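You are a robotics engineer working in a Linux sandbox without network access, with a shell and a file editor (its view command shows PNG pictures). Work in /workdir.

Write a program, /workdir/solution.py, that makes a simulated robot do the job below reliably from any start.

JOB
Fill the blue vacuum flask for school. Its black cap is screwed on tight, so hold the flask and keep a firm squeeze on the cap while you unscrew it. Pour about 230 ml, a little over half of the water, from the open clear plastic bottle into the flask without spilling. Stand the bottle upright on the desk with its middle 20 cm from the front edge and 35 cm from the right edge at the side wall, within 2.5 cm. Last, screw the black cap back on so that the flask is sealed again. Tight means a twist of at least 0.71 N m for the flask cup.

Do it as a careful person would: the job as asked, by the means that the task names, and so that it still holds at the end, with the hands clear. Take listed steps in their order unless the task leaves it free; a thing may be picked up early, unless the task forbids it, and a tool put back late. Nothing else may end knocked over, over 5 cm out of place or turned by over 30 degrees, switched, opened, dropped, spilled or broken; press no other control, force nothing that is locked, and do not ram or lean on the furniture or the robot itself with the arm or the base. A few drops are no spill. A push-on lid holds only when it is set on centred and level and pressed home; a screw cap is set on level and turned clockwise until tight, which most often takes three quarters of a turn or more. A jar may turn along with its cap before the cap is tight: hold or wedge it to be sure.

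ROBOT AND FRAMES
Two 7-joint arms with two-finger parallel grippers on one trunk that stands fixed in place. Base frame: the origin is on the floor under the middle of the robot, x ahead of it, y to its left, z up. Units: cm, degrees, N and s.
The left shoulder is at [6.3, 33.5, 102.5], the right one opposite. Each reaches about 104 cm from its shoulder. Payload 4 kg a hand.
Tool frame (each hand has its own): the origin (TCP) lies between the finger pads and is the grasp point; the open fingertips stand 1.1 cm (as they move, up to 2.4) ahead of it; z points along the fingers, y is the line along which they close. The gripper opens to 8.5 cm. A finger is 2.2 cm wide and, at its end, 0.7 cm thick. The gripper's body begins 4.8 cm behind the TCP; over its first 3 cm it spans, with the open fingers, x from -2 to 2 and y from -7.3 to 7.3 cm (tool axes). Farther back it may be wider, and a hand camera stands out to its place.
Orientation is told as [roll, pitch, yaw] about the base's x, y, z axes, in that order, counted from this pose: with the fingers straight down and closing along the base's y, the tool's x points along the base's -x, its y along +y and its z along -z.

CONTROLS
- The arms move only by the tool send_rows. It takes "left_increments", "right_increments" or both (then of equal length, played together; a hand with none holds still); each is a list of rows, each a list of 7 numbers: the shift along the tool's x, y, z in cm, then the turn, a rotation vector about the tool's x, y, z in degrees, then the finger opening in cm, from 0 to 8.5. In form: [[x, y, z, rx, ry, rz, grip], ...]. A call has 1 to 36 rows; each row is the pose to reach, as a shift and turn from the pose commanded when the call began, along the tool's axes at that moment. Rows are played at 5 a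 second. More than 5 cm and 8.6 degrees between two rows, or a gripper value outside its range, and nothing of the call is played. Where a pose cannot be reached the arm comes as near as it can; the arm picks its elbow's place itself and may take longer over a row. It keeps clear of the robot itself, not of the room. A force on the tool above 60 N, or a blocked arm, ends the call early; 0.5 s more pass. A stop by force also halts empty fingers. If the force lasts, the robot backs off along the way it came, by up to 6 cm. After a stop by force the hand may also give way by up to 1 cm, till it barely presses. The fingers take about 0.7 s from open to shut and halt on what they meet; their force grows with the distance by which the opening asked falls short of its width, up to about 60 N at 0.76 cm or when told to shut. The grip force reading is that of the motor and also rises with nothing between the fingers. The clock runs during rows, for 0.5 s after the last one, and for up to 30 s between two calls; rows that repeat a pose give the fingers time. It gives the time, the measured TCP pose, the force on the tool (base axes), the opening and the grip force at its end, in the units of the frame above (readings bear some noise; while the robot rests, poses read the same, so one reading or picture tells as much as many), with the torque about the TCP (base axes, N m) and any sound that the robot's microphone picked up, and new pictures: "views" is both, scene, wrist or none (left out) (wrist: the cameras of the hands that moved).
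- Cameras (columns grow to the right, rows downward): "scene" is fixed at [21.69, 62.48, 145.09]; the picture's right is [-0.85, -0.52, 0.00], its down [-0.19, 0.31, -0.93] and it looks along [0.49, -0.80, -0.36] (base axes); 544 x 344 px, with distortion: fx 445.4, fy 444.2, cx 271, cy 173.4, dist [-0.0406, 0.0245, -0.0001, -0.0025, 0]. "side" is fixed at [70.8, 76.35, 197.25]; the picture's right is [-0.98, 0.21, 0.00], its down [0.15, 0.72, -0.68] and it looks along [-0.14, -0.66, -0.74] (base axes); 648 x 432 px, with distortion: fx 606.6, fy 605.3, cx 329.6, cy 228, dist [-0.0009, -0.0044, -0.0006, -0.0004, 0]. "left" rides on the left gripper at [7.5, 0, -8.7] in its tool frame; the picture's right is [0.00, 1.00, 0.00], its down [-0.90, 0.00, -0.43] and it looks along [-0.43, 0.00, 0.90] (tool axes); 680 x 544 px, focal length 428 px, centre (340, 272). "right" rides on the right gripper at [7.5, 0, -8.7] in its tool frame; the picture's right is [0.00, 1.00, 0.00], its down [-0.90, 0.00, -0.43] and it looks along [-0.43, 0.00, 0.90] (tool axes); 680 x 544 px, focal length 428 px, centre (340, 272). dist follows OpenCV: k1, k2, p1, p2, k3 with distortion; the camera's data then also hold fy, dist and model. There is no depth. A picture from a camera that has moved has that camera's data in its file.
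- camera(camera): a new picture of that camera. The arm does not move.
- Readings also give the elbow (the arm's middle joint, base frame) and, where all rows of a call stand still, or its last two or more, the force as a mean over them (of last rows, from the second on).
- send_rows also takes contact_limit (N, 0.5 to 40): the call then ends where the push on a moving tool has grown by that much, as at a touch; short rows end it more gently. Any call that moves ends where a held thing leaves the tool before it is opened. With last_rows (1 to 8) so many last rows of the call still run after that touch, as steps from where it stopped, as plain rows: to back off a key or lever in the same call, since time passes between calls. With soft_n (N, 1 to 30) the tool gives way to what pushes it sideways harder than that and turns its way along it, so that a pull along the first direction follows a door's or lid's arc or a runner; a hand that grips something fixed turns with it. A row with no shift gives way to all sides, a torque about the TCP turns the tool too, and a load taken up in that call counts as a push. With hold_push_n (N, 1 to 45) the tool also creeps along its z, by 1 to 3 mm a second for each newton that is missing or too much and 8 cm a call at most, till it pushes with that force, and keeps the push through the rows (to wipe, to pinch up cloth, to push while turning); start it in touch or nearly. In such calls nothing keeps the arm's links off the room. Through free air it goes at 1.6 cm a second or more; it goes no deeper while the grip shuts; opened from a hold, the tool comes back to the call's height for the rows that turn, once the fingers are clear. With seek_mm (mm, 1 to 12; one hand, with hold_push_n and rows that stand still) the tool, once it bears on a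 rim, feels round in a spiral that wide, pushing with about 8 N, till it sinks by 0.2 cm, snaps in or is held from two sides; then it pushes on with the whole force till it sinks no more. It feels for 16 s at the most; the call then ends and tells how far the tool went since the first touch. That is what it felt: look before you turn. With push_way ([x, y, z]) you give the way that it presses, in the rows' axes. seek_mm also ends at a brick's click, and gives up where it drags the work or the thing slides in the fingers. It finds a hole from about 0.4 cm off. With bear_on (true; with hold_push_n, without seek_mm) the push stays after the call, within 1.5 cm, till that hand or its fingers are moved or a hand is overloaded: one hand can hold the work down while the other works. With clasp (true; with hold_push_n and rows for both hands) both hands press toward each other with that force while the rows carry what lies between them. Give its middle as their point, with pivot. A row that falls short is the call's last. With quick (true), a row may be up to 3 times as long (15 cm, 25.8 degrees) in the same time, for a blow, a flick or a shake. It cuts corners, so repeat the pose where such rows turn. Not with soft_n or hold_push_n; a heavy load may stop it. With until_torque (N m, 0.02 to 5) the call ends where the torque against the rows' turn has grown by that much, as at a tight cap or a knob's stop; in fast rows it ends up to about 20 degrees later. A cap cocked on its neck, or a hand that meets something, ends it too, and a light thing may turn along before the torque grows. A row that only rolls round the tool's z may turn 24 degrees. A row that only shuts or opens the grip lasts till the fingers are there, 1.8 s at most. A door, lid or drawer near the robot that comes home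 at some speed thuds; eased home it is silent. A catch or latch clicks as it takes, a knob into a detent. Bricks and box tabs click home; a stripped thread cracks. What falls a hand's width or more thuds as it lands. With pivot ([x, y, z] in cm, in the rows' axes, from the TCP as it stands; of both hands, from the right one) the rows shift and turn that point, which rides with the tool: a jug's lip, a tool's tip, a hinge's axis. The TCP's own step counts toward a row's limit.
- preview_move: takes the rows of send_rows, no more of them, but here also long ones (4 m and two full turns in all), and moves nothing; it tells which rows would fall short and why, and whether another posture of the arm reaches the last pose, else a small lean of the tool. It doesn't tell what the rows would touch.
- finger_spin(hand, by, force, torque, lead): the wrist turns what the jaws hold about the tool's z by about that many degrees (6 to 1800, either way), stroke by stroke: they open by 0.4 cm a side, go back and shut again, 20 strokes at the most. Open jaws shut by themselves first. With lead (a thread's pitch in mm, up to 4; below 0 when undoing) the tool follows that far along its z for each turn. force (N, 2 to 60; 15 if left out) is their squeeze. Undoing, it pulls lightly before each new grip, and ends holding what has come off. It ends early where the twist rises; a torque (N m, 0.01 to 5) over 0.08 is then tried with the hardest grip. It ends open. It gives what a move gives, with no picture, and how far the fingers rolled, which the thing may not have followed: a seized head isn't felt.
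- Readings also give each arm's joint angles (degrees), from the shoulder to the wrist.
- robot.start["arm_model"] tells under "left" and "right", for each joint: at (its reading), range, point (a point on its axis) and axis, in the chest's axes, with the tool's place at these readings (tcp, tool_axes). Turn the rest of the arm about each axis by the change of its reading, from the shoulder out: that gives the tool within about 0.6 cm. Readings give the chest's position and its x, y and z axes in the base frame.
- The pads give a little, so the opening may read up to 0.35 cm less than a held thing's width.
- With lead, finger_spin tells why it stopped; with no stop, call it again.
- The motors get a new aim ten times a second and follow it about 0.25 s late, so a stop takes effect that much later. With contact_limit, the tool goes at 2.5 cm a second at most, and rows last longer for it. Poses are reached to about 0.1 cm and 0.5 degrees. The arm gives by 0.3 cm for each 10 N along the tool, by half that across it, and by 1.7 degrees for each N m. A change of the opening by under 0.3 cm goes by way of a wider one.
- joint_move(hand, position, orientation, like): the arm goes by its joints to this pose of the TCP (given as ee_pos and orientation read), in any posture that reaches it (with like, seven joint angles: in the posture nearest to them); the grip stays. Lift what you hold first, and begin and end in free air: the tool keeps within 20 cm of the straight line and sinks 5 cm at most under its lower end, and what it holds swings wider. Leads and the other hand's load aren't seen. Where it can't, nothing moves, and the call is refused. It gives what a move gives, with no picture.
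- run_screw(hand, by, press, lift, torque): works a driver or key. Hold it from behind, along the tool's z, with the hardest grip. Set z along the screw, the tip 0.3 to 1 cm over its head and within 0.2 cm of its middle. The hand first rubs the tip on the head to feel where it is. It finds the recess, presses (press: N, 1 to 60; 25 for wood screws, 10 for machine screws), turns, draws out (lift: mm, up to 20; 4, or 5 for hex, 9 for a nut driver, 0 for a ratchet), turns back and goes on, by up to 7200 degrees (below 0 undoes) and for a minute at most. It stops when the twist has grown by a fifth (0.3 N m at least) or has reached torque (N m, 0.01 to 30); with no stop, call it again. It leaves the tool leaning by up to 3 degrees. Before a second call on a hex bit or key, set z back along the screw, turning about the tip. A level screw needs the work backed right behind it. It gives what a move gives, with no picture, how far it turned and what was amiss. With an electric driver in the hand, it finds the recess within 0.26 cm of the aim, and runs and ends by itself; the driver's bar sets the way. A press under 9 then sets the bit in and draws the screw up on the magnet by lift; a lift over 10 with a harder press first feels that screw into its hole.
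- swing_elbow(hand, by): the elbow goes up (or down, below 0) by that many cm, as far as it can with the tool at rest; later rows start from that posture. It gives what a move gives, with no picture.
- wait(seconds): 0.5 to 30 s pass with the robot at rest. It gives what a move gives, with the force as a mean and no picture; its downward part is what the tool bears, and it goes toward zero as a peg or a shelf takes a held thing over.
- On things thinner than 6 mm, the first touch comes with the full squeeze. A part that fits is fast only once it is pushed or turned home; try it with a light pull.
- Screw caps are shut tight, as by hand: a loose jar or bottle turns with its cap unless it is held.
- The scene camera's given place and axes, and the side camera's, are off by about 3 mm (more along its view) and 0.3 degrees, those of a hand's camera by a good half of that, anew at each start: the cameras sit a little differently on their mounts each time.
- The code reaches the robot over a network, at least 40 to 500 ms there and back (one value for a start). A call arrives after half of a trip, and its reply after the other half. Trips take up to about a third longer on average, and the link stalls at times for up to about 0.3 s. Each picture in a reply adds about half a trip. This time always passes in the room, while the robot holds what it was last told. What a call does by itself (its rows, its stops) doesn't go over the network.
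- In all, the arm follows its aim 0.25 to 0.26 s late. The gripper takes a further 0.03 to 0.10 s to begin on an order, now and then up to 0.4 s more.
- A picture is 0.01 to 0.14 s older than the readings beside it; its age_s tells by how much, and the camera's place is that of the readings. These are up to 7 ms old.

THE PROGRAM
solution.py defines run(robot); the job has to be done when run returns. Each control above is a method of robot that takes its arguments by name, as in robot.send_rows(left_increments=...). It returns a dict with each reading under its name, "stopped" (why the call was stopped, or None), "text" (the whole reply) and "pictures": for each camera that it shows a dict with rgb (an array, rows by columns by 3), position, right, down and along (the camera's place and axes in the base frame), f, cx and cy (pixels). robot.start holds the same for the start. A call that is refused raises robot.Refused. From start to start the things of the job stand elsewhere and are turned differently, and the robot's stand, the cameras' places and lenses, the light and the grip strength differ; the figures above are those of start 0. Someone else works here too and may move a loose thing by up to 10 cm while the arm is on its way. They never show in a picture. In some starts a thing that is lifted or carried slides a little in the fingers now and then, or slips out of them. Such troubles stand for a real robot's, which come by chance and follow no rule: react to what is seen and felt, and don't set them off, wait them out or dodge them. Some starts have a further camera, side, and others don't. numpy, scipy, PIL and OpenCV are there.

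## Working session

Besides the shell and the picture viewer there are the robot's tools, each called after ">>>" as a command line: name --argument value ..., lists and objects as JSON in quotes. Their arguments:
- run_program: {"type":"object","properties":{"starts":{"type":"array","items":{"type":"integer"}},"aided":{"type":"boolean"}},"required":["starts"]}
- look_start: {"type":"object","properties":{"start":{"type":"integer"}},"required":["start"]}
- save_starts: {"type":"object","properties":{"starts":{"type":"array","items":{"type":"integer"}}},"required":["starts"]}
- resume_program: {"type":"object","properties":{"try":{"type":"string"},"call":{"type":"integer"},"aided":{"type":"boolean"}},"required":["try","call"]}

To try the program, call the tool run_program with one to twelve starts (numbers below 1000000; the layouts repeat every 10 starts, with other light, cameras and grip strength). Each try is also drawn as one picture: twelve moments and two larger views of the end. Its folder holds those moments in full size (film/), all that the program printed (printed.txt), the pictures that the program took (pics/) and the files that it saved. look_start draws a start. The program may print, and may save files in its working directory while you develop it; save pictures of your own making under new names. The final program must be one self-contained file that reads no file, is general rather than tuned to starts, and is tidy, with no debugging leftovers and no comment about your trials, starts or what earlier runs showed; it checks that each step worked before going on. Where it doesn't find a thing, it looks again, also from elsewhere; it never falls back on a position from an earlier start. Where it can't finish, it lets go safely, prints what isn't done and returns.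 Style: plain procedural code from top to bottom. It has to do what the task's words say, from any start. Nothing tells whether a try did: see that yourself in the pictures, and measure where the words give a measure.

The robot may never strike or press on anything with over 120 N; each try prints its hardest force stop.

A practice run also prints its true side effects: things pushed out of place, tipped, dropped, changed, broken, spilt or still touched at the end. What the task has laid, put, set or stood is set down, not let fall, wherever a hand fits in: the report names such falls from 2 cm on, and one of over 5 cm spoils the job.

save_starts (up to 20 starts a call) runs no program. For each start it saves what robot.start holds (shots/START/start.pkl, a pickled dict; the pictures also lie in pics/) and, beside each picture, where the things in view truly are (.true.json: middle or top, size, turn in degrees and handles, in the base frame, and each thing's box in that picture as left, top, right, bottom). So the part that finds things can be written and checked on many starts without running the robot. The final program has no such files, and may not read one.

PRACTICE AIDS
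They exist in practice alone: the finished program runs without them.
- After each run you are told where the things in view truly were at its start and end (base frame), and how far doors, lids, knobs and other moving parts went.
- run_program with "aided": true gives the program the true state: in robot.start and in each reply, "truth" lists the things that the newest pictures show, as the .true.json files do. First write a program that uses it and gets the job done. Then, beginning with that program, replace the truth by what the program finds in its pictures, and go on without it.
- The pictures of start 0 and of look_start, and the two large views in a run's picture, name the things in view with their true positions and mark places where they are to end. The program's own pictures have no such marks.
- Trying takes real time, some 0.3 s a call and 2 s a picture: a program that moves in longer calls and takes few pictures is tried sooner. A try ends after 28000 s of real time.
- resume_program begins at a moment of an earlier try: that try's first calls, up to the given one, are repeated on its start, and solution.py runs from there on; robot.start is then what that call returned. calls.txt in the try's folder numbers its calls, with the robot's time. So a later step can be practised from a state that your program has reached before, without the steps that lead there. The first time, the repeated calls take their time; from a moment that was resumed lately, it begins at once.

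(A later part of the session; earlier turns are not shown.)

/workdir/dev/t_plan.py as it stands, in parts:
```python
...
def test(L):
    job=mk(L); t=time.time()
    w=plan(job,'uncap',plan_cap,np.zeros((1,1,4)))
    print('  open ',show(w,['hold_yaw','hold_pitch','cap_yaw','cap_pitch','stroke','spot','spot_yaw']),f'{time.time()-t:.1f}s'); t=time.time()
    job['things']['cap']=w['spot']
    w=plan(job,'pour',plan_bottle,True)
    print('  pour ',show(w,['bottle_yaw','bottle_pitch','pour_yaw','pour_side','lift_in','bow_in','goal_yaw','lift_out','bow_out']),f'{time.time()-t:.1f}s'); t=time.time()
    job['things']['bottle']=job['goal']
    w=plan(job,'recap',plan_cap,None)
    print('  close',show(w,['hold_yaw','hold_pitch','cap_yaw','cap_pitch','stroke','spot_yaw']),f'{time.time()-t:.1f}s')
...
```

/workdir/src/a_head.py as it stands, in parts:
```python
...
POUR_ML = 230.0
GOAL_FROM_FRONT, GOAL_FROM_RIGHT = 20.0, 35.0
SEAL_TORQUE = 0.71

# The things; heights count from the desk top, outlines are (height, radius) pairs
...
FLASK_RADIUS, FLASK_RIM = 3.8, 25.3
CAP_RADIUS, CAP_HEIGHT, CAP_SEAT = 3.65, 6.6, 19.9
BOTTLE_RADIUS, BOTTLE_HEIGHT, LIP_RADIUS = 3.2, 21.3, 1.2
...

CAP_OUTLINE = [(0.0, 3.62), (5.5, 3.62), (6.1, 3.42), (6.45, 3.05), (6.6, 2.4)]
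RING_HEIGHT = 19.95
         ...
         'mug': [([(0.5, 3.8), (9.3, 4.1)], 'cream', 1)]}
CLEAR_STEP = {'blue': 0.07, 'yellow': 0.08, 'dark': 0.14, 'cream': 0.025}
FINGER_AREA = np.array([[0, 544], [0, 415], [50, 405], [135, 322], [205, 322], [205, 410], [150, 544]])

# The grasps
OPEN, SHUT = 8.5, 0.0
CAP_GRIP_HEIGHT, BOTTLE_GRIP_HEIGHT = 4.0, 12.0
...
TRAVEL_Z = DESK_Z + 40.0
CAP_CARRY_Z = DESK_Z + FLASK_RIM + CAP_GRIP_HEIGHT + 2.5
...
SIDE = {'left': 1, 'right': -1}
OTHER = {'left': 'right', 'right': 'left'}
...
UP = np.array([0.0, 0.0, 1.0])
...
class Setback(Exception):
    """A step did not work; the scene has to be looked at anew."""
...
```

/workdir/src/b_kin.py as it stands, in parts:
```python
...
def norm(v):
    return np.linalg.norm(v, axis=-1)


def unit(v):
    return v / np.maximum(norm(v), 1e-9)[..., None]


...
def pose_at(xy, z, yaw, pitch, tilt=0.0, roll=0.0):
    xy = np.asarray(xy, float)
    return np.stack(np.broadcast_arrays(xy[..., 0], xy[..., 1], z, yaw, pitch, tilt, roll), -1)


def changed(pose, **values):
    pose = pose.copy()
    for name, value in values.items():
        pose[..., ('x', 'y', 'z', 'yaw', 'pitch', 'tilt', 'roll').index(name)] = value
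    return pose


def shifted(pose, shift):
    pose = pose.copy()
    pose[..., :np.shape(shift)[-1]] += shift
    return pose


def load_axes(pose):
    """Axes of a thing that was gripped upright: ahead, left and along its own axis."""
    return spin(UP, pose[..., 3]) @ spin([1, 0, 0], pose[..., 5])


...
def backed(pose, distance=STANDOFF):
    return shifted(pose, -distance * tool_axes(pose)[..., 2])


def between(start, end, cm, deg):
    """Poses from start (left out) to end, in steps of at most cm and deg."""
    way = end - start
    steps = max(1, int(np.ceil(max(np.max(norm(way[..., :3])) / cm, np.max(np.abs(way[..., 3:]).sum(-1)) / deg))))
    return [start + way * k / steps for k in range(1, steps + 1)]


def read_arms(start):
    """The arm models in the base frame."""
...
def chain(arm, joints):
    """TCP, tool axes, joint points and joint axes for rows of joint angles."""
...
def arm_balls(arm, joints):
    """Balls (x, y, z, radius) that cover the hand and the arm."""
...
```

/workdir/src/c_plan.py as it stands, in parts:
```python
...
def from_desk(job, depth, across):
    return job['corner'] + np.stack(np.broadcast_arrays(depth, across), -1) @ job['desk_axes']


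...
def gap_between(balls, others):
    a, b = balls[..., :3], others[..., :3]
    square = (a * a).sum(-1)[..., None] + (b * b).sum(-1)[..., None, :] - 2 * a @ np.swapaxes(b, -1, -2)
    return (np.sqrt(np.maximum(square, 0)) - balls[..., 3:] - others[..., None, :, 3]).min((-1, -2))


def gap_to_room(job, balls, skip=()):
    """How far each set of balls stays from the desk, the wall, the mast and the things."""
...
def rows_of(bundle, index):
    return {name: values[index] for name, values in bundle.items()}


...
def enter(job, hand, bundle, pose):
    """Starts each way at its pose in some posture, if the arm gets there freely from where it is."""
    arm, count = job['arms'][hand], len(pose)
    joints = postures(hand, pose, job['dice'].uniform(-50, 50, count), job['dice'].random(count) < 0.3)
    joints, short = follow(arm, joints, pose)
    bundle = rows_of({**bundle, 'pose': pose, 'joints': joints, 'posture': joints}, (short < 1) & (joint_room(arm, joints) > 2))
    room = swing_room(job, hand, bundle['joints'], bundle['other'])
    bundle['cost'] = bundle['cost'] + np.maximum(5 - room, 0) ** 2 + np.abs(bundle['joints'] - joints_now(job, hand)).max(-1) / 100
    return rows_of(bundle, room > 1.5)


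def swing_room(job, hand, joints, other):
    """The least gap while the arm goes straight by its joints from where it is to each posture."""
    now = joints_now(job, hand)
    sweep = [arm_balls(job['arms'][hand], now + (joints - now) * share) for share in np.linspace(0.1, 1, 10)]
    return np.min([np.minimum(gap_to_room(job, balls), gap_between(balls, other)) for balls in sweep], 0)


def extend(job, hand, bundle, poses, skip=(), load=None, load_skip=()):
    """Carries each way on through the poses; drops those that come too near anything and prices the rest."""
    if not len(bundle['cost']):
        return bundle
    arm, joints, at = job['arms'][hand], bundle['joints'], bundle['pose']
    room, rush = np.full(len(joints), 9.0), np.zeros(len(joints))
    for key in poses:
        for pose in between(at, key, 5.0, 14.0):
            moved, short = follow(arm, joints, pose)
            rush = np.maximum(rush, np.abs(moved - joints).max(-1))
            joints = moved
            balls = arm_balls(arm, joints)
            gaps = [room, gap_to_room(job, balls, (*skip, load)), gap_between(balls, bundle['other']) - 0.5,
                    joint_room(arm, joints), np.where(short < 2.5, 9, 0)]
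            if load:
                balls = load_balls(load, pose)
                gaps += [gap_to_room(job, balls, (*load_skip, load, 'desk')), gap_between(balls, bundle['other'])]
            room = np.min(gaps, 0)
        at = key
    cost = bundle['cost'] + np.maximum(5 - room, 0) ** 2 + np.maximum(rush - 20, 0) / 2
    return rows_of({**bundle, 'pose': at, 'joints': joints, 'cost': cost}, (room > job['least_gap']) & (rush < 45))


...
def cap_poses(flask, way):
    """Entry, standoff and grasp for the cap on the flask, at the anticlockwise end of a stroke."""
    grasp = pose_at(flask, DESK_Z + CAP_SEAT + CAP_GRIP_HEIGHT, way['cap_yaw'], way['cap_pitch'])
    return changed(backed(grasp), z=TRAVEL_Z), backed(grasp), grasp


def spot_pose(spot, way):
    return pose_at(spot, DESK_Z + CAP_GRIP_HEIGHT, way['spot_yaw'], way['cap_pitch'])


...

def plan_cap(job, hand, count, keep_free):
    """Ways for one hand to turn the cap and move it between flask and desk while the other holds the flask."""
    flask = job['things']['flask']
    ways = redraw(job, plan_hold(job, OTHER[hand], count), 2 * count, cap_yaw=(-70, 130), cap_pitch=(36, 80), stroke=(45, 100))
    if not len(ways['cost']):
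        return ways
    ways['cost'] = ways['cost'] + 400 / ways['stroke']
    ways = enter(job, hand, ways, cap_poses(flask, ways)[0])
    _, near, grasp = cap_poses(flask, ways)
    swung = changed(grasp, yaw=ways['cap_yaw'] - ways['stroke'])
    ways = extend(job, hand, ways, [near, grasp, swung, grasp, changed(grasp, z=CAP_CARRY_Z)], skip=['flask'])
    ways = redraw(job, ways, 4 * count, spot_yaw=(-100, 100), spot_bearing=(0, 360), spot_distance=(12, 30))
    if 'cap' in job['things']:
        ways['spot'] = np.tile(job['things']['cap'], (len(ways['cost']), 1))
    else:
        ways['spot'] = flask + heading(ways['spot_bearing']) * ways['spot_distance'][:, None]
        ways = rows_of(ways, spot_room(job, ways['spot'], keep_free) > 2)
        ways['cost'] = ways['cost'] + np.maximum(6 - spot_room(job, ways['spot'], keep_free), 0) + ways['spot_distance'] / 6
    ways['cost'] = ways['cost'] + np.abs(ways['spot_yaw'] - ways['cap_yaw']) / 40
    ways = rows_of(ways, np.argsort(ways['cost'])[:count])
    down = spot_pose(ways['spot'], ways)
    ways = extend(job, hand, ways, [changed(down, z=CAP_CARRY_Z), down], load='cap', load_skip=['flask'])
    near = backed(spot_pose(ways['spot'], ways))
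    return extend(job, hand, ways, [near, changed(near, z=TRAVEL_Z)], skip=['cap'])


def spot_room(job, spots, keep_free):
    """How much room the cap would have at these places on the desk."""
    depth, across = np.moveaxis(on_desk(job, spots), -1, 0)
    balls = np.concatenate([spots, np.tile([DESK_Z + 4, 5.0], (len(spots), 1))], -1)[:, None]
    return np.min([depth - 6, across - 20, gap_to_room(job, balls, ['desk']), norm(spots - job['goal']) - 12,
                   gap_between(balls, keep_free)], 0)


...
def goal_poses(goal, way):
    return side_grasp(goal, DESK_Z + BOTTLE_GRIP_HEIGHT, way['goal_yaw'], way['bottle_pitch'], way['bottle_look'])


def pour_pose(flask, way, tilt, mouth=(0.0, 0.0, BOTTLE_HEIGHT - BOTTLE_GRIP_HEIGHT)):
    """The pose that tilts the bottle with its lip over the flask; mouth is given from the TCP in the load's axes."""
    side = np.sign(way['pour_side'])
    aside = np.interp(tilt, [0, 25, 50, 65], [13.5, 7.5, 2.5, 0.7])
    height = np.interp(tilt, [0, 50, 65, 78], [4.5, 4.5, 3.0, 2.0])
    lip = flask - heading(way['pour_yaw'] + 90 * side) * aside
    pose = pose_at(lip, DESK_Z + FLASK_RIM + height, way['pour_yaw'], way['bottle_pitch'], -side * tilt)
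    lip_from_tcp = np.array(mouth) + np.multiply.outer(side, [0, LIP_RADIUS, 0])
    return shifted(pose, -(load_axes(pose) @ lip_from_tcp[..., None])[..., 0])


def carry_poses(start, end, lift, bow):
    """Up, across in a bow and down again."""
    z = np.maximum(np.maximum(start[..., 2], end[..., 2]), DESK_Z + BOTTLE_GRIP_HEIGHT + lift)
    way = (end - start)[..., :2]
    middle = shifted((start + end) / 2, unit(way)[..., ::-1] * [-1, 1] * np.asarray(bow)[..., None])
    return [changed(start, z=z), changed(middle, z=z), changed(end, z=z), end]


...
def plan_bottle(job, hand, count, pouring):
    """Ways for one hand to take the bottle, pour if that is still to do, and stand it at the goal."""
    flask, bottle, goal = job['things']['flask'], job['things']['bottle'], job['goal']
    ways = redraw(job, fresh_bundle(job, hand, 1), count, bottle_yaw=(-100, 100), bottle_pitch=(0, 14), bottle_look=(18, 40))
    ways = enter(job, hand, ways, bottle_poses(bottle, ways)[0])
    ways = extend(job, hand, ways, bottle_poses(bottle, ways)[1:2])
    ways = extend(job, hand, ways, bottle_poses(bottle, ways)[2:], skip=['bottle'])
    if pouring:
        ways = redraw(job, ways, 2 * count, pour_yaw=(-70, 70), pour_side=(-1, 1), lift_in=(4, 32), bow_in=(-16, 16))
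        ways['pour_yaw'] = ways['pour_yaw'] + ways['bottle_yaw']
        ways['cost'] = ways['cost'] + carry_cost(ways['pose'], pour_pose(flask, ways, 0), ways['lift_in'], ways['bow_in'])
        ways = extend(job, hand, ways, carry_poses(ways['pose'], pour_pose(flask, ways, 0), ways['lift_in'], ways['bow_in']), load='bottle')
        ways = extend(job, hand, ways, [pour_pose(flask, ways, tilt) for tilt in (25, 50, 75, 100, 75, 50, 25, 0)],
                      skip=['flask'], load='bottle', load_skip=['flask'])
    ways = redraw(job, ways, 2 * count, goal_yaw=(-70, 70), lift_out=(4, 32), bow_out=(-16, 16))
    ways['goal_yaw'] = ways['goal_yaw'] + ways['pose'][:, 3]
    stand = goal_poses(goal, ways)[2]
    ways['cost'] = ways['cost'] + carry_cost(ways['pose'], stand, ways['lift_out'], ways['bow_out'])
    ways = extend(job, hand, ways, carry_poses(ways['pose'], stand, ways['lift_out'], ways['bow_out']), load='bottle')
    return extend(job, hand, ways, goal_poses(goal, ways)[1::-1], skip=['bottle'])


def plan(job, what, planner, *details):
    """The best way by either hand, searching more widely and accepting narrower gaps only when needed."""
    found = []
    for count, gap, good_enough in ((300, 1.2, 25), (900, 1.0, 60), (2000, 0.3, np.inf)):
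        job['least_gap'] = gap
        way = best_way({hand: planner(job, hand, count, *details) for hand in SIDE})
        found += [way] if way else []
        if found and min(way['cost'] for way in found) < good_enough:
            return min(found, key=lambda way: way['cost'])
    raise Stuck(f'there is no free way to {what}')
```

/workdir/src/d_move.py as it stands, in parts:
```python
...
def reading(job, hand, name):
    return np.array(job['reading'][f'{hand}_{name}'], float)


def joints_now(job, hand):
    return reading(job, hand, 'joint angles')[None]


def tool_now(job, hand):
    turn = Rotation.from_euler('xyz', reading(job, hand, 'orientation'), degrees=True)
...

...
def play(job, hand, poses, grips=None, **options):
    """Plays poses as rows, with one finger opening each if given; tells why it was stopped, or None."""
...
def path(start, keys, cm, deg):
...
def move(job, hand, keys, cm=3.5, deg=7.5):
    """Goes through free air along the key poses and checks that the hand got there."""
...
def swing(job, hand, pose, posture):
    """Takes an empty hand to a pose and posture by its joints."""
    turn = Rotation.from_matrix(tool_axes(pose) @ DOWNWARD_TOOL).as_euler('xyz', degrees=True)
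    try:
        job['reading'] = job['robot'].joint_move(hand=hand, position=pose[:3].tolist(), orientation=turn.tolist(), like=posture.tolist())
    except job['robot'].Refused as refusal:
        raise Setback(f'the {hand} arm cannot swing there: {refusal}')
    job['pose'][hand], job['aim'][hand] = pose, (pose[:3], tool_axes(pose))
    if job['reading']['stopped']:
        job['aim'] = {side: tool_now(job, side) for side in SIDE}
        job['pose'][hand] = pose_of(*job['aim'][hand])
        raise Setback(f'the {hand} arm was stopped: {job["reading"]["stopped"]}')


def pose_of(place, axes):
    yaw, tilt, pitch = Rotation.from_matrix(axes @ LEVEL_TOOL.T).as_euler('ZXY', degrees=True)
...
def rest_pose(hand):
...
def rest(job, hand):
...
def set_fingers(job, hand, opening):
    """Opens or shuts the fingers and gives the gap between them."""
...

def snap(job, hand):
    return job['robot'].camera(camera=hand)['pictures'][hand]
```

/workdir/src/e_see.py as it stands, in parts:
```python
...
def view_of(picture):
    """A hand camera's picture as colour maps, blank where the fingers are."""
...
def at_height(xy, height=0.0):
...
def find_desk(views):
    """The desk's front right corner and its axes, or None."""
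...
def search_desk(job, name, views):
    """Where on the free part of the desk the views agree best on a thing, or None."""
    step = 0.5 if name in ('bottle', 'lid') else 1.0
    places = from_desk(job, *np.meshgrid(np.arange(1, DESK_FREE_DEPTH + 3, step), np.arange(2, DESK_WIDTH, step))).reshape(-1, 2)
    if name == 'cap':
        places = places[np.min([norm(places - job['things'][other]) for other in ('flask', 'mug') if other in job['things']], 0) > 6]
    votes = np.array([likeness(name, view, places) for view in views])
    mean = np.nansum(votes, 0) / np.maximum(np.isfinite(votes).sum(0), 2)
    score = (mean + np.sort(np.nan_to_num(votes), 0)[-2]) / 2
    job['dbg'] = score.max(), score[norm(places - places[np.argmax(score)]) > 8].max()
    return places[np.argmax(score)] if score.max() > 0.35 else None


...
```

View /tmp/m1.png

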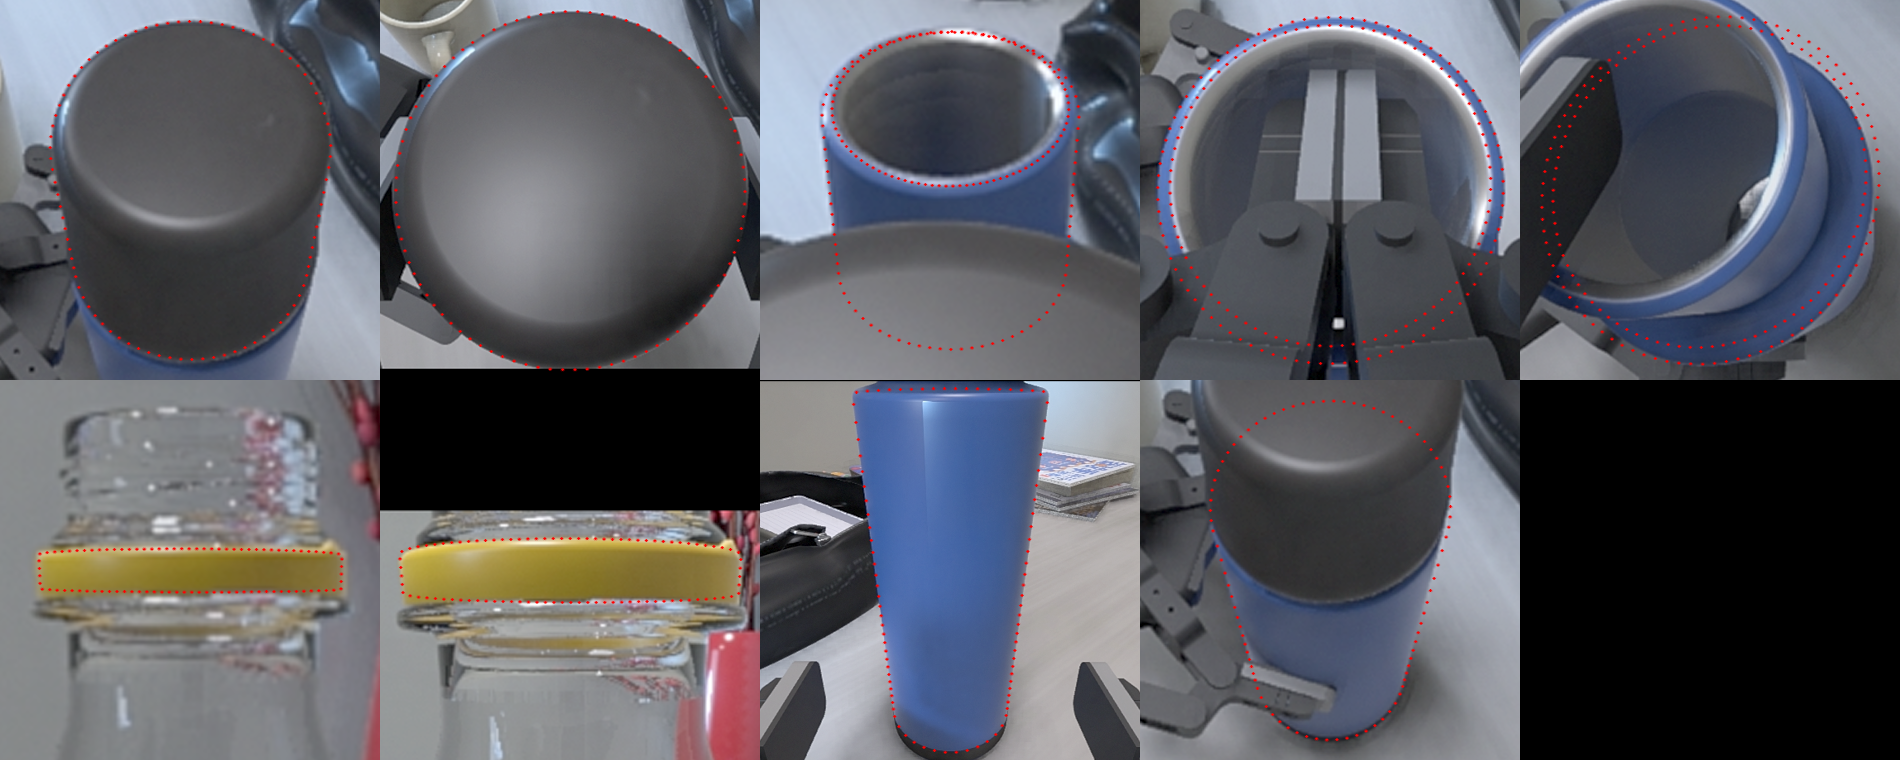

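```bash
cd /workdir && python - <<'E'
s=open('src/a_head.py').read()
a=s.index("CAP_OUTLINE ="); b=s.index("CLEAR_STEP")
s=s[:a]+'''CAP_OUTLINE = [(0.0, 3.57), (5.72, 3.44), (6.28, 3.24), (6.5, 2.72), (6.6, 2.0)]
RING_HEIGHT = 19.98
# What a thing's edges look like: outline, colour, and whether it has more (1), less (-1) or either (0) of it
EDGES = {'flask': [([(1.2, 3.8), (19.2, 3.8)], 'blue', 1)],
         'neck': [([(25.15, 2.73)], 'blue', 1), ([(25.3, 2.5)], 'blue', -1)],
         'bottle': [([(RING_HEIGHT - 0.17, 1.53), (RING_HEIGHT + 0.17, 1.53)], 'yellow', 1)],
         'cap': [(CAP_OUTLINE, 'dark', 0)],
         'mug': [([(0.5, 3.8), (9.3, 4.1)], 'cream', 1)]}
'''+s[b:]
s=s.replace("SEAL_TORQUE = 0.71\n","POUR_SHORTFALL = 18.0\nGOAL_TOLERANCE = 1.5\nSEAL_TORQUE = 0.95\n")
s=s.replace("# The grasps","""GRIP_WIDTH = {'flask': 7.4, 'cap': 7.25, 'bottle': 6.0}
THREAD_PITCH = 0.3
ML_PER_NEWTON = 101.9
# The bottle, tilted by this much, keeps this weight, and loses so much more with each further degree
BRIM_TILT, BRIM_WEIGHT, WEIGHT_PER_DEGREE = 79.0, 4.12, 0.21

# The grasps""")
open('src/a_head.py','w').write(s)
s=open('src/c_plan.py').read()
a=s.index("    room = swing_room(job, hand, bundle['joints']"); b=s.index("def extend")
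s=s[:a]+'''    return check_swing(job, hand, bundle)


def check_swing(job, hand, bundle):
    """Keeps the ways whose last posture and the arm's present one are freely joined by a swing of the joints."""
    arm, now, joints = job['arms'][hand], joints_now(job, hand), bundle['joints']
    start, end, room = chain(arm, now)[0], bundle['pose'][:, :3], 9.0
    for share in np.linspace(0.1, 1, 10):
        posture = now + (joints - now) * share
        balls, tcp = arm_balls(arm, posture), chain(arm, posture)[0]
        room = np.minimum(room, np.min([gap_to_room(job, balls), gap_between(balls, bundle['other']),
                                        19 - norm(tcp - start - (end - start) * share),
                                        tcp[:, 2] - np.minimum(start[:, 2], end[:, 2]) + 5], 0))
    cost = bundle['cost'] + np.maximum(5 - room, 0) ** 2 + np.abs(joints - now).max(-1) / 60
    return rows_of({**bundle, 'cost': cost}, room > 1.5)


'''+s[b:]
s=s.replace("""    return extend(job, hand, ways, [near, changed(near, z=TRAVEL_Z)], skip=['cap'])""","""    return check_swing(job, hand, extend(job, hand, ways, [near, changed(near, z=TRAVEL_Z)], skip=['cap']))""")
s=s.replace("""    return extend(job, hand, ways, goal_poses(goal, ways)[1::-1], skip=['bottle'])""","""    return check_swing(job, hand, extend(job, hand, ways, goal_poses(goal, ways)[1::-1], skip=['bottle']))""")
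s=s.replace("def plan_cap(job, hand, count, keep_free):","def plan_cap(job, hand, count):").replace(", keep_free)",")")
s=s.replace("""norm(spots - job['goal']) - 12,
                   gap_between(balls)], 0)""","""norm(spots - job['goal']) - 12,
                   norm(spots - job['things']['bottle']) - 10], 0)""")
s=s.replace("((300, 1.2, 25), (900, 1.0, 60), (2000, 0.3, np.inf))","((400, 1.2, 22), (900, 1.0, 55), (2000, 0.3, np.inf))")
s=s.replace("np.interp(tilt, [0, 25, 50, 65], [13.5, 7.5, 2.5, 0.7])","np.interp(tilt, [0, 25, 50, 65], [13.5, 7.5, 2.5, 0.8])")
open('src/c_plan.py','w').write(s)
s=open('src/d_move.py').read()
s=s.replace("""        raise Setback(f'the {hand} arm was stopped: {job["reading"]["stopped"]}')
""","""        raise Setback(f'the {hand} arm was stopped: {job["reading"]["stopped"]}')
    if np.abs(joints_now(job, hand) - posture).max() > 40:
        raise Setback(f'the {hand} arm took another posture than planned')
""")
s=s.replace("""def snap(job, hand):
    return job['robot'].camera(camera=hand)['pictures'][hand]
""","""def holds(job, hand, name):
    return job['grip'][hand] == SHUT and abs(reading(job, hand, 'finger_gap') - GRIP_WIDTH[name]) < 0.7


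def grip(job, hand, name):
    set_fingers(job, hand, SHUT)
    if not holds(job, hand, name):
        raise Setback(f'the fingers did not close on the {name}')


def feel(job, hand, keys, cm):
    \"\"\"Goes along the key poses, stays at the last, and gives the force on the hand there.\"\"\"
    poses = path(job['pose'][hand], keys, cm, 5.0)
    stopped = play(job, hand, poses + poses[-1:] * 3)
    if stopped:
        raise Setback(f'the {hand} hand was stopped: {stopped}')
    return reading(job, hand, 'mean force')


def weigh(job, hand, seconds):
    job['reading'] = job['robot'].wait(seconds=seconds)
    return -reading(job, hand, 'mean force')[2]


def lower(job, hand, z):
    \"\"\"Lowers the hand towards a height till it feels a touch; tells whether it did.\"\"\"
    start = job['pose'][hand]
    return bool(play(job, hand, between(start, changed(start, z=z), 0.5, 5.0), contact_limit=4))


def set_down(job, hand, keys, name):
    \"\"\"Carries the thing in the hand along the key poses, stands it on the desk at the last and lets go.\"\"\"
    move(job, hand, [*keys[:-1], shifted(keys[-1], 3 * UP)], cm=2.5, deg=6)
    job['exit'][hand] = [backed(keys[-1]), changed(backed(keys[-1]), z=TRAVEL_Z)]
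    if not lower(job, hand, keys[-1][2] - 1.5) or not holds(job, hand, name):
        raise Setback(f'the {name} did not come to stand on the desk')
    set_fingers(job, hand, OPEN)
    job['exit'][hand][0][2] = max(job['exit'][hand][0][2], job['pose'][hand][2])


def withdraw(job, hand):
    \"\"\"Lets go, backs out along the way that is noted for the hand, and brings the arm to rest.\"\"\"
    if job['grip'][hand] != OPEN:
        set_fingers(job, hand, OPEN)
    now = job['pose'][hand]
    keys = job['exit'].pop(hand, None) or [changed(now, z=max(now[2], TRAVEL_Z))]
    if norm(now[:3] - rest_pose(hand)[:3]) > 0.5:
        move(job, hand, keys[:1], cm=2)
        move(job, hand, keys[1:] or keys)
        rest(job, hand)


def look(job, hand):
    return view_of(job['robot'].camera(camera=hand)['pictures'][hand])
""")
open('src/d_move.py','w').write(s)
s=open('src/e_see.py').read()
s=s.replace("    job['dbg'] = score.max(), score[norm(places - places[np.argmax(score)]) > 8].max()\n","")
s=s.replace("if score.max() > 0.35 else None","if score.max() > (0.5 if name == 'cap' else 0.33) else None")
open('src/e_see.py','w').write(s)
E
cat > src/f_job.py <<'E'
# ---------------------------------------------------------------- the steps

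def survey(job):
    """Looks over the desk with both hands, from more places if need be, and notes where everything is."""
    first = {'left': [(40, 30, -6, 42), (43, 9, 0, 44), (42, 50, -4, 44)], 'right': [(40, -30, 6, 42), (43, -9, 0, 44)]}
    further = {'left': [(50, 46, 15, 48), (36, 20, 0, 55), (52, 12, 0, 42)], 'right': [(50, -28, -8, 48), (36, -20, 0, 55), (52, -4, 0, 42)]}
    needed = ['flask', 'bottle'] + ([] if job['cap_on'] else ['cap'])
    views = []
    for stations in (first, further):
        for hand in SIDE:
            for x, y, yaw, pitch in stations[hand]:
                move(job, hand, [pose_at([x, y], TRAVEL_Z + 7, yaw, pitch)], cm=4.5)
                views.append(look(job, hand))
            move(job, hand, [rest_pose(hand)], cm=4.5)
        if 'goal' not in job:
            desk = find_desk(views)
            if desk is None:
                continue
            job['corner'], job['desk_axes'] = desk
            job['goal'] = from_desk(job, GOAL_FROM_FRONT, GOAL_FROM_RIGHT)
        job['things'] = {}
        for name in ['mug', 'lid'] + needed:
            place = search_desk(job, name, views)
            if place is not None and name in ('flask', 'bottle'):
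                foot, shares = fit_edges(name, views, at_height(place))
                place = foot[:2] if (shares > 0.5).any() else None
            if place is not None:
                job['things'][name] = place
        if all(name in job['things'] for name in needed):
            return
    raise Setback('not found: ' + ', '.join(name for name in needed if name not in job['things']))


def recheck(job, hand, name, views):
    """Takes one more picture and corrects the thing's place; fails if it is not about where it was."""
    views.append(look(job, hand))
    foot, shares = fit_edges(name, views, at_height(job['things'][name]), reach=1.5)
    if not shares[-1] > 0.4 or norm(foot[:2] - job['things'][name]) > 2.0:
        raise Setback(f'the {name} is no longer where it was')
    job['things'][name] = foot[:2]


def approach(job, hand, name, poses_for, way, posture):
    """Brings the open fingers round an upright thing, looking at it again on the way."""
    views = []
    swing(job, hand, poses_for(job['things'][name], way)[0], posture)
    recheck(job, hand, name, views)
    entry, near, _ = poses_for(job['things'][name], way)
    job['exit'][hand] = [entry]
    move(job, hand, [near])
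    recheck(job, hand, name, views)
    entry, near, grasp = poses_for(job['things'][name], way)
    move(job, hand, [near])
    job['exit'][hand] = [near, entry]
    move(job, hand, [grasp], cm=1.5)
    return views


def hold_flask(job, way):
    holder = OTHER[way['hand']]
    approach(job, holder, 'flask', hold_poses, way, way['hold_posture'])
    grip(job, holder, 'flask')
    place, axes = tool_now(job, holder)
    job['things']['flask'] = job['things']['flask'] - axes[:2, 1] * ((job['things']['flask'] - place[:2]) @ axes[:2, 1])


def regrip(job, hand, pose):
    """Lets go of the cap, swings round it to the pose and grips it again."""
    now = job['pose'][hand]
    poses = [now, *between(now, pose, 1.0, 8.2), pose, pose]
    stopped = play(job, hand, poses, [OPEN] * (len(poses) - 1) + [SHUT])
    if stopped or not holds(job, hand, 'cap'):
        raise Setback('the fingers did not close on the cap')


def put_cap_down(job, way):
    hand, down = way['hand'], spot_pose(way['spot'], way)
    job['exit'].pop(hand, None)
    set_down(job, hand, [changed(job['pose'][hand], z=CAP_CARRY_Z), changed(down, z=CAP_CARRY_Z), down], 'cap')


def open_flask(job):
    """Holds the flask, unscrews the cap stroke by stroke and stands it on the desk."""
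    way = plan(job, 'unscrew the cap', plan_cap)
    hand = way['hand']
    hold_flask(job, way)
    entry, near, grasp = cap_poses(job['things']['flask'], way)
    swing(job, hand, entry, way['posture'])
    job['exit'][hand] = [grasp, near, entry]
    move(job, hand, [near])
    move(job, hand, [grasp], cm=1.5)
    turned = 0
    while True:
        regrip(job, hand, changed(grasp, yaw=grasp[3] - way['stroke']))
        rise = THREAD_PITCH * way['stroke'] / 360 if turned < 400 else 0
        grasp = shifted(grasp, rise * UP)
        if play(job, hand, between(job['pose'][hand], grasp, 1.0, 7.0 if turned else 4.0)):
            raise Setback('the cap does not turn')
        turned += way['stroke']
        if turned > 250 and feel(job, hand, [shifted(grasp, 0.6 * UP)], 0.6)[2] > -2.5:
            if feel(job, hand, [shifted(grasp, 1.5 * UP)], 0.5)[2] > -4:
                break
        if turned > 1000:
            raise Setback('the cap does not come off')
        if turned > 250:
            play(job, hand, [grasp])
    job['cap_on'] = False
    print(f'The cap is off after {turned:.0f} degrees.')
    job['exit'].pop(hand)
    move(job, hand, [changed(grasp, z=CAP_CARRY_Z)], cm=1.2)
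    put_cap_down(job, way)
    withdraw(job, hand)
    withdraw(job, OTHER[hand])


def mouth_in_hand(job, hand):
    """Where the bottle's mouth is from the TCP, in the load's axes, as the hand's camera shows its ring."""
    view, axes, tcp = look(job, hand), load_axes(job['pose'][hand]), tool_now(job, hand)[0]
    fits = [fit_edges('bottle', [view], tcp - (BOTTLE_GRIP_HEIGHT + slid) * axes[:, 2], axes, reach=0.8, free=3)
            for slid in (0, 0.8, 1.6, 2.4, -0.8)]
    foot, share = max(fits, key=lambda fit: np.nan_to_num(fit[1][0]))
    if not share[0] > 0.4:
        raise Setback('the bottle does not sit in the hand as it should')
    return (foot - tcp) @ axes + BOTTLE_HEIGHT * UP


def pour(job, way):
    """Tilts the bottle over the flask till its loss of weight is the water asked for, and rights it again."""
    hand, flask = way['hand'], job['things']['flask']
    mouth = mouth_in_hand(job, hand)

    def tilt_to(tilt, step):
        start = abs(job['pose'][hand][5])
        tilts = np.linspace(start, tilt, int(abs(tilt - start) / step) + 2)[1:]
        stopped = play(job, hand, [pour_pose(flask, way, angle, mouth) for angle in tilts])
        if stopped:
            raise Setback(f'the {hand} hand was stopped: {stopped}')

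    def tilt_that_keeps(weight):
        return BRIM_TILT + (BRIM_WEIGHT - weight) / WEIGHT_PER_DEGREE

    try:
        tilt_to(62, 6)
        mouth = mouth_in_hand(job, hand)
        move(job, hand, [pour_pose(flask, way, 62, mouth)], cm=1)
        weight = weigh(job, hand, 4)
        full = weight + job['poured'] / ML_PER_NEWTON
        tilt = tilt_that_keeps(full - POUR_ML / ML_PER_NEWTON) - 1.0
        for _ in range(3):
            tilt_to(min(tilt_that_keeps(weight) - 1.5, tilt), 3)
            tilt_to(tilt, 0.3)
            for _ in range(8):
                job['poured'] = (full - weigh(job, hand, 1.6)) * ML_PER_NEWTON
                missing = POUR_ML - job['poured'] - 14
                if missing < 0 or tilt >= 100:
                    break
                tilt = min(tilt + np.clip(missing / 30, 0.3, 2.0), 100)
                tilt_to(tilt, 0.4)
            tilt_to(62, 5)
            weight = weigh(job, hand, 4)
            job['poured'] = (full - weight) * ML_PER_NEWTON
            if job['poured'] > POUR_ML - POUR_SHORTFALL:
                print(f'{job["poured"]:.0f} ml are in the flask.')
                return
        raise Setback('too little water has come out')
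    finally:
        tilt_to(0, 7)


def move_bottle(job):
    """Takes the bottle, pours if that is still to do, and stands it at the goal."""
    pouring = job['poured'] <= POUR_ML - POUR_SHORTFALL
    way = plan(job, 'handle the bottle', plan_bottle, pouring)
    hand = way['hand']
    views = approach(job, hand, 'bottle', bottle_poses, way, way['posture'])
    recheck(job, hand, 'bottle', views)
    grip(job, hand, 'bottle')
    taken = job['pose'][hand]
    job['exit'].pop(hand)
    if pouring:
        keys = carry_poses(taken, pour_pose(job['things']['flask'], way, 0), way['lift_in'], way['bow_in'])
        move(job, hand, keys, cm=2.5, deg=6)
        pour(job, way)
    entry, near, stand = goal_poses(job['goal'], way)
    set_down(job, hand, carry_poses(job['pose'][hand], stand, way['lift_out'], way['bow_out']), 'bottle')
    job['exit'][hand][1] = entry
    withdraw(job, hand)


def seat_cap(job, hand, home):
    """Slips the cap over the neck, shifting it towards wherever it bears on the rim; gives the pose that did it."""
    hover = shifted(home, (FLASK_RIM - CAP_SEAT + 0.6) * UP)
    for attempt in range(9):
        move(job, hand, [hover], cm=1.0)
        hover_aim = shifted(hover, 0.6 * (hover - pose_of(*tool_now(job, hand)))[:2])
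        force = feel(job, hand, [hover_aim, shifted(hover_aim, -1.35 * UP)], 0.45)
        if not holds(job, hand, 'cap'):
            raise Setback('the cap has left the hand')
        if force[2] < 2.0:
            job['cap_on'] = True
            lower(job, hand, home[2] - 0.6)
            if job['pose'][hand][2] < home[2] + 1.2:
                return job['pose'][hand]
            job['cap_on'] = False
            force = reading(job, hand, 'force')
        torque, depth = reading(job, hand, 'torque'), CAP_GRIP_HEIGHT / 100
        bearing = np.array([-torque[1] - depth * force[0], torque[0] - depth * force[1]])
        move(job, hand, [changed(job['pose'][hand], z=hover[2])], cm=1.0)
        hover = shifted(hover, 0.22 * unit(bearing))
    raise Setback('the cap does not slip over the neck')


def screw_tight(job, hand, start, stroke):
    """Turns the cap clockwise under a light push, stroke by stroke, till the twist shows that it is tight."""
    turned, snug = 0, False
    while turned < 1000:
        pressed = shifted(start, -0.2 * UP)
        end = changed(shifted(pressed, -THREAD_PITCH * stroke / 360 * UP), yaw=start[3] - stroke)
        if not snug:
            snug = bool(play(job, hand, [pressed, *between(pressed, end, 1.0, 4.0)], until_torque=0.4))
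        while snug and job['pose'][hand][3] > end[3] + 3:
            now = job['pose'][hand]
            play(job, hand, [changed(now, yaw=now[3] - 2.0)] * 2)
            twist = reading(job, hand, 'torque')[2]
            if twist >= SEAL_TORQUE:
                return turned + start[3] - now[3], twist
        turned += stroke
        regrip(job, hand, start)
    raise Setback('the cap does not get tight')


def seal_flask(job):
    """Holds the flask, fetches the cap, sets it on level and screws it tight."""
    way = plan(job, 'screw the cap on', plan_cap)
    hand = way['hand']
    hold_flask(job, way)
    entry, near, grasp = cap_poses(job['things']['flask'], way)
    swing(job, hand, entry, way['posture'])
    if job['cap_on']:
        move(job, hand, [near])
        job['exit'][hand] = [grasp, near, entry]
        regrip(job, hand, grasp)
    else:
        over = changed(grasp, z=CAP_CARRY_Z)
        move(job, hand, [over])
        neck, share = fit_edges('neck', [look(job, hand)], at_height(job['things']['flask']), reach=0.8)
        if not share[0] > 0.3:
            raise Setback('the neck of the flask is not where it should be')
        views, down = [], spot_pose(job['things']['cap'], way)
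        move(job, hand, [changed(backed(down, 5), z=CAP_CARRY_Z), backed(down)])
        recheck(job, hand, 'cap', views)
        way['spot'] = job['things']['cap']
        down = spot_pose(way['spot'], way)
        move(job, hand, [backed(down), down], cm=1.5)
        grip(job, hand, 'cap')
        try:
            move(job, hand, [changed(down, z=CAP_CARRY_Z), over], cm=2.5, deg=6)
            view, expected = look(job, hand), tool_now(job, hand)[0] - CAP_GRIP_HEIGHT * UP
            foot, share = fit_edges('cap', [view], expected, reach=1.0, free=3)
            if not share[0] > 0.35 or norm(foot - expected) > 0.9:
                raise Setback('the cap has slid in the fingers')
            in_hand = fit_edges('cap', [view], expected, reach=0.6)[0] - expected
            grasp = seat_cap(job, hand, cap_poses(neck[:2] - in_hand[:2], way)[2])
        except Setback:
            if holds(job, hand, 'cap'):
                put_cap_down(job, way)
            raise
        job['exit'][hand] = [grasp, near, entry]
    turned, twist = screw_tight(job, hand, grasp, way['stroke'])
    job['sealed'] = True
    print(f'The cap is tight after {turned:.0f} degrees, with {twist:.2f} N m.')
    withdraw(job, hand)
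    withdraw(job, OTHER[hand])


def still_to_do(job):
    """What is left, as (words, step) pairs in their order."""
    dry = job['poured'] <= POUR_ML - POUR_SHORTFALL
    placed = 'bottle' in job['things'] and norm(job['things']['bottle'] - job['goal']) < GOAL_TOLERANCE
    steps = [(dry and job['cap_on'], 'unscrew the cap', open_flask), (dry, 'pour the water', move_bottle),
             (not placed, 'stand the bottle at its place', move_bottle), (not job['sealed'], 'screw the cap on', seal_flask)]
    return [(words, step) for needed, words, step in steps if needed]


def run(robot):
    job = {'robot': robot, 'reading': robot.start, 'arms': read_arms(robot.start), 'dice': np.random.default_rng(0),
           'grip': dict.fromkeys(SIDE, OPEN), 'exit': {}, 'things': {}, 'cap_on': True, 'poured': 0.0, 'sealed': False}
    job['aim'] = {hand: tool_now(job, hand) for hand in SIDE}
    job['pose'] = {hand: pose_of(*job['aim'][hand]) for hand in SIDE}
    setbacks = 0
    while setbacks < 3:
        try:
            for hand in sorted(SIDE, key=lambda side: -job['pose'][side][2]):
                withdraw(job, hand)
            survey(job)
            steps = still_to_do(job)
            if not steps:
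                print('The job is done.')
                return
            steps[0][1](job)
        except Setback as setback:
            print(f'Setback: {setback}.')
            setbacks += 1
        except Stuck as reason:
            print(f'Giving up: {reason}.')
            break
    print('Not done: ' + ', '.join(words for words, _ in still_to_do(job)) + '.')
E
cat > dev/trace.py <<'E'


# ======== development trace ========
import time as _time, builtins as _b
np.set_printoptions(precision=2, suppress=True, linewidth=200)
_log = open('trace.txt', 'w'); _T = {}; _t0 = _time.time(); _n = [0]
def _w(*a): _b.print(*a, file=_log, flush=True)
def print(*a): _b.print(*a); _w('##', *a)
def _fmt(v): return np.round(np.array(v, float), 2).tolist()
class _R:
    def __init__(s, r): s._r = r; s.start = r.start; s.Refused = r.Refused
    def __getattr__(s, name):
        def call(**k):
            import sys
            fr = sys._getframe(1); who = []
            while fr and len(who) < 4:
                who.append(fr.f_code.co_name); fr = fr.f_back
            _n[0] += 1
            r = getattr(s._r, name)(**k)
            h = k.get('hand') or k.get('camera') or ('left' if 'left_increments' in k else 'right' if 'right_increments' in k else _T.get('h', 'right')); _T['h'] = h
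            o = f"[{_n[0]}] {_time.time()-_t0:.0f}s {'<'.join(who[1:])} {h[0].upper()}"
            if name == 'camera':
                o += ' PIC ' + ' '.join(f"{t['name'].split()[-1]}{t['centre']}y{t['yaw']:.0f}t{t['tilt']}" for t in r.get('truth') or [] if t['name'] in ('vacuum flask', 'water bottle', 'flask cup'))
            else:
                o += f" t={r['t']} p={r[h+'_ee_pos']} F={r.get(h+'_mean force', r[h+'_force'])} T={r[h+'_torque']} g={r[h+'_finger_gap']}/{r[h+'_finger_force']:.0f}"
                if name == 'joint_move': o += f" q={np.round(r[h+'_joint angles'])} like={np.round(k['like'])}"
                elif name == 'send_rows' and len(k[h+'_increments']) > 8: o += f" q={np.round(r[h+'_joint angles'])}"
                ex = [l for l in r['text'].split('\n') if l and not l.startswith(('left_', 'right_', 'chest', 't:'))]
                if ex: o += ' ' + str(ex)
            _w(o); return r
        return call
_fit, _plan, _survey, _run = fit_edges, plan, survey, run
def fit_edges(name, views, foot, *a, **k):
    r = _fit(name, views, foot, *a, **k); _w('   fit', name, _fmt(foot), '->', _fmt(r[0]), _fmt(r[1])); return r
def plan(job, what, *a):
    t = _time.time(); w = _plan(job, what, *a)
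    _w('   PLAN', what, f'{_time.time()-t:.0f}s', ' '.join(f"{k}={np.round(v, 1) if k != 'hand' else v}" for k, v in w.items() if k not in ('other', 'pose', 'joints', 'posture', 'hold_posture'))); return w
def survey(job):
    _survey(job); _w('   SURVEY', _fmt(job['goal']), {k: _fmt(v) for k, v in job['things'].items()})
def run(robot):
    _run(_R(robot)); _b.print('real', round(_time.time() - _t0))
E
cat > build.sh <<'E'
#!/bin/bash
cd /workdir; cat src/a_head.py src/b_kin.py src/c_plan.py src/e_see.py src/d_move.py src/f_job.py > solution.py
[ "$1" = dev ] && cat dev/trace.py >> solution.py
python -m pyflakes solution.py 2>/dev/null; python -c "import ast;ast.parse(open('/workdir/solution.py').read())"; wc -l solution.py
E
chmod +x build.sh; ./build.sh dev; sed -i "s/,np.zeros((1,1,4)))/)/; s/plan_cap,None)/plan_cap)/" dev/t_plan.py; OMP_NUM_THREADS=1 python dev/t_plan.py
```

```text
1124 solution.py
{'left': array([  3.2, -28. ,   0.3, 106.8,  -2.8,  53.2,   3.8]), 'right': array([  3.2, -27.9,   0.3, 106.8,  -2.8,  53.2,   3.8])}
0 ((77.4, 8.8), (74.8, -1.1), 57, -50, (68, 45))
  open  left cost 46.6 hold_yaw=-10.0 hold_pitch=5.0 cap_yaw=-14.0 cap_pitch=61.0 stroke=51.0 spot=[76. 25.] spot_yaw=-44.0 14.7s
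  pour  right cost 22.5 bottle_yaw=59.0 bottle_pitch=13.0 pour_yaw=85.0 pour_side=-1.0 lift_in=17.0 bow_in=7.0 goal_yaw=28.0 lift_out=8.0 bow_out=-14.0 27.8s
  close left cost 15.0 hold_yaw=51.0 hold_pitch=5.0 cap_yaw=11.0 cap_pitch=58.0 stroke=64.0 spot_yaw=-2.0 3.3s
1 ((60, -3.9), (54.6, -23.1), 47, -55, (60.5, 28.7))
  open  left cost 21.9 hold_yaw=-26.0 hold_pitch=10.0 cap_yaw=7.0 cap_pitch=68.0 stroke=68.0 spot=[68. 11.] spot_yaw=-52.0 11.9s
  pour  right cost 35.8 bottle_yaw=-50.0 bottle_pitch=13.0 pour_yaw=-28.0 pour_side=0.0 lift_in=32.0 bow_in=-3.0 goal_yaw=-19.0 lift_out=12.0 bow_out=-8.0 30.0s
  close left cost 18.3 hold_yaw=-21.0 hold_pitch=9.0 cap_yaw=-44.0 cap_pitch=68.0 stroke=71.0 spot_yaw=-51.0 6.4s
2 ((61.1, -15.1), (80.2, -2.5), 57, -50, (67, 28))
  open  left cost 21.7 hold_yaw=-54.0 hold_pitch=12.0 cap_yaw=-14.0 cap_pitch=62.0 stroke=77.0 spot=[68.  7.] spot_yaw=-48.0 3.6s
  pour  left cost 34.6 bottle_yaw=-12.0 bottle_pitch=13.0 pour_yaw=-61.0 pour_side=-0.0 lift_in=31.0 bow_in=4.0 goal_yaw=-75.0 lift_out=26.0 bow_out=-0.0 40.5s
  close left cost 13.3 hold_yaw=-49.0 hold_pitch=11.0 cap_yaw=-11.0 cap_pitch=59.0 stroke=85.0 spot_yaw=-18.0 4.7s
3 ((77.6, 15.9), (74.7, -26.4), 52, -50, (76, 40))
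  open  left cost 21.1 hold_yaw=6.0 hold_pitch=4.0 cap_yaw=26.0 cap_pitch=53.0 stroke=74.0 spot=[61. 32.] spot_yaw=-41.0 6.2s
  pour  left cost 10.8 bottle_yaw=-35.0 bottle_pitch=3.0 pour_yaw=-34.0 pour_side=1.0 lift_in=8.0 bow_in=4.0 goal_yaw=-37.0 lift_out=8.0 bow_out=2.0 9.0s
  close left cost 17.0 hold_yaw=4.0 hold_pitch=17.0 cap_yaw=20.0 cap_pitch=60.0 stroke=51.0 spot_yaw=1.0 2.4s
4 ((64.1, 21.8), (56.3, 5.6), 52, -55, (64, 48))
  open  right cost 21.8 hold_yaw=-39.0 hold_pitch=5.0 cap_yaw=81.0 cap_pitch=39.0 stroke=66.0 spot=[72.  0.] spot_yaw=70.0 15.1s
  pour  right cost 16.2 bottle_yaw=-20.0 bottle_pitch=12.0 pour_yaw=-24.0 pour_side=0.0 lift_in=16.0 bow_in=-9.0 goal_yaw=-31.0 lift_out=14.0 bow_out=8.0 9.7s
  close left cost 14.0 hold_yaw=30.0 hold_pitch=6.0 cap_yaw=-11.0 cap_pitch=65.0 stroke=98.0 spot_yaw=-20.0 3.8s
5 ((76.6, 22), (70.5, 6.4), 52, -50, (66, 50))
  open  left cost 33.5 hold_yaw=11.0 hold_pitch=12.0 cap_yaw=8.0 cap_pitch=62.0 stroke=50.0 spot=[63. -3.] spot_yaw=-2.0 5.6s
  pour  right cost 19.4 bottle_yaw=3.0 bottle_pitch=13.0 pour_yaw=-5.0 pour_side=1.0 lift_in=7.0 bow_in=-15.0 goal_yaw=-9.0 lift_out=19.0 bow_out=4.0 30.8s
  close left cost 31.9 hold_yaw=27.0 hold_pitch=9.0 cap_yaw=48.0 cap_pitch=45.0 stroke=67.0 spot_yaw=24.0 7.3s
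6 ((54.9, 21), (54.7, -16.7), 47, -50, (67, 40))
  open  right cost 17.4 hold_yaw=-55.0 hold_pitch=10.0 cap_yaw=85.0 cap_pitch=53.0 stroke=90.0 spot=[67. 11.] spot_yaw=49.0 12.0s
  pour  right cost 21.6 bottle_yaw=-50.0 bottle_pitch=7.0 pour_yaw=-23.0 pour_side=0.0 lift_in=8.0 bow_in=-12.0 goal_yaw=-35.0 lift_out=17.0 bow_out=-2.0 10.2s
  close right cost 16.7 hold_yaw=-51.0 hold_pitch=8.0 cap_yaw=88.0 cap_pitch=57.0 stroke=86.0 spot_yaw=71.0 4.6s
7 ((62.7, 41), (74.3, 21.8), 52, -50, (64, 54.5))
  open  left cost 29.2 hold_yaw=67.0 hold_pitch=6.0 cap_yaw=65.0 cap_pitch=59.0 stroke=46.0 spot=[60. 70.] spot_yaw=-17.0 8.2s
  pour  right cost 15.2 bottle_yaw=20.0 bottle_pitch=8.0 pour_yaw=22.0 pour_side=0.0 lift_in=8.0 bow_in=13.0 goal_yaw=-36.0 lift_out=11.0 bow_out=-5.0 9.8s
  close left cost 12.9 hold_yaw=85.0 hold_pitch=6.0 cap_yaw=-6.0 cap_pitch=64.0 stroke=99.0 spot_yaw=-18.0 2.7s
8 ((71.3, 16), (63.5, -16.7), 52, -50, (65.5, 32.7))
  open  right cost 39.7 hold_yaw=11.0 hold_pitch=10.0 cap_yaw=73.0 cap_pitch=45.0 stroke=55.0 spot=[63.  0.] spot_yaw=31.0 8.2s
  pour  left cost 18.0 bottle_yaw=-29.0 bottle_pitch=14.0 pour_yaw=13.0 pour_side=0.0 lift_in=15.0 bow_in=-3.0 goal_yaw=-17.0 lift_out=13.0 bow_out=-6.0 9.6s
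  close right cost 32.0 hold_yaw=10.0 hold_pitch=17.0 cap_yaw=64.0 cap_pitch=46.0 stroke=47.0 spot_yaw=30.0 12.7s
9 ((71.8, 26), (61.2, -5.2), 47, -50, (60.5, 35.6))
  open  left cost 39.2 hold_yaw=52.0 hold_pitch=9.0 cap_yaw=-2.0 cap_pitch=50.0 stroke=86.0 spot=[67. 55.] spot_yaw=1.0 8.7s
  pour  right cost 14.8 bottle_yaw=-30.0 bottle_pitch=13.0 pour_yaw=-11.0 pour_side=0.0 lift_in=5.0 bow_in=-6.0 goal_yaw=-47.0 lift_out=4.0 bow_out=-13.0 11.1s
  close left cost 26.9 hold_yaw=54.0 hold_pitch=5.0 cap_yaw=33.0 cap_pitch=59.0 stroke=88.0 spot_yaw=-2.0 9.1s
```

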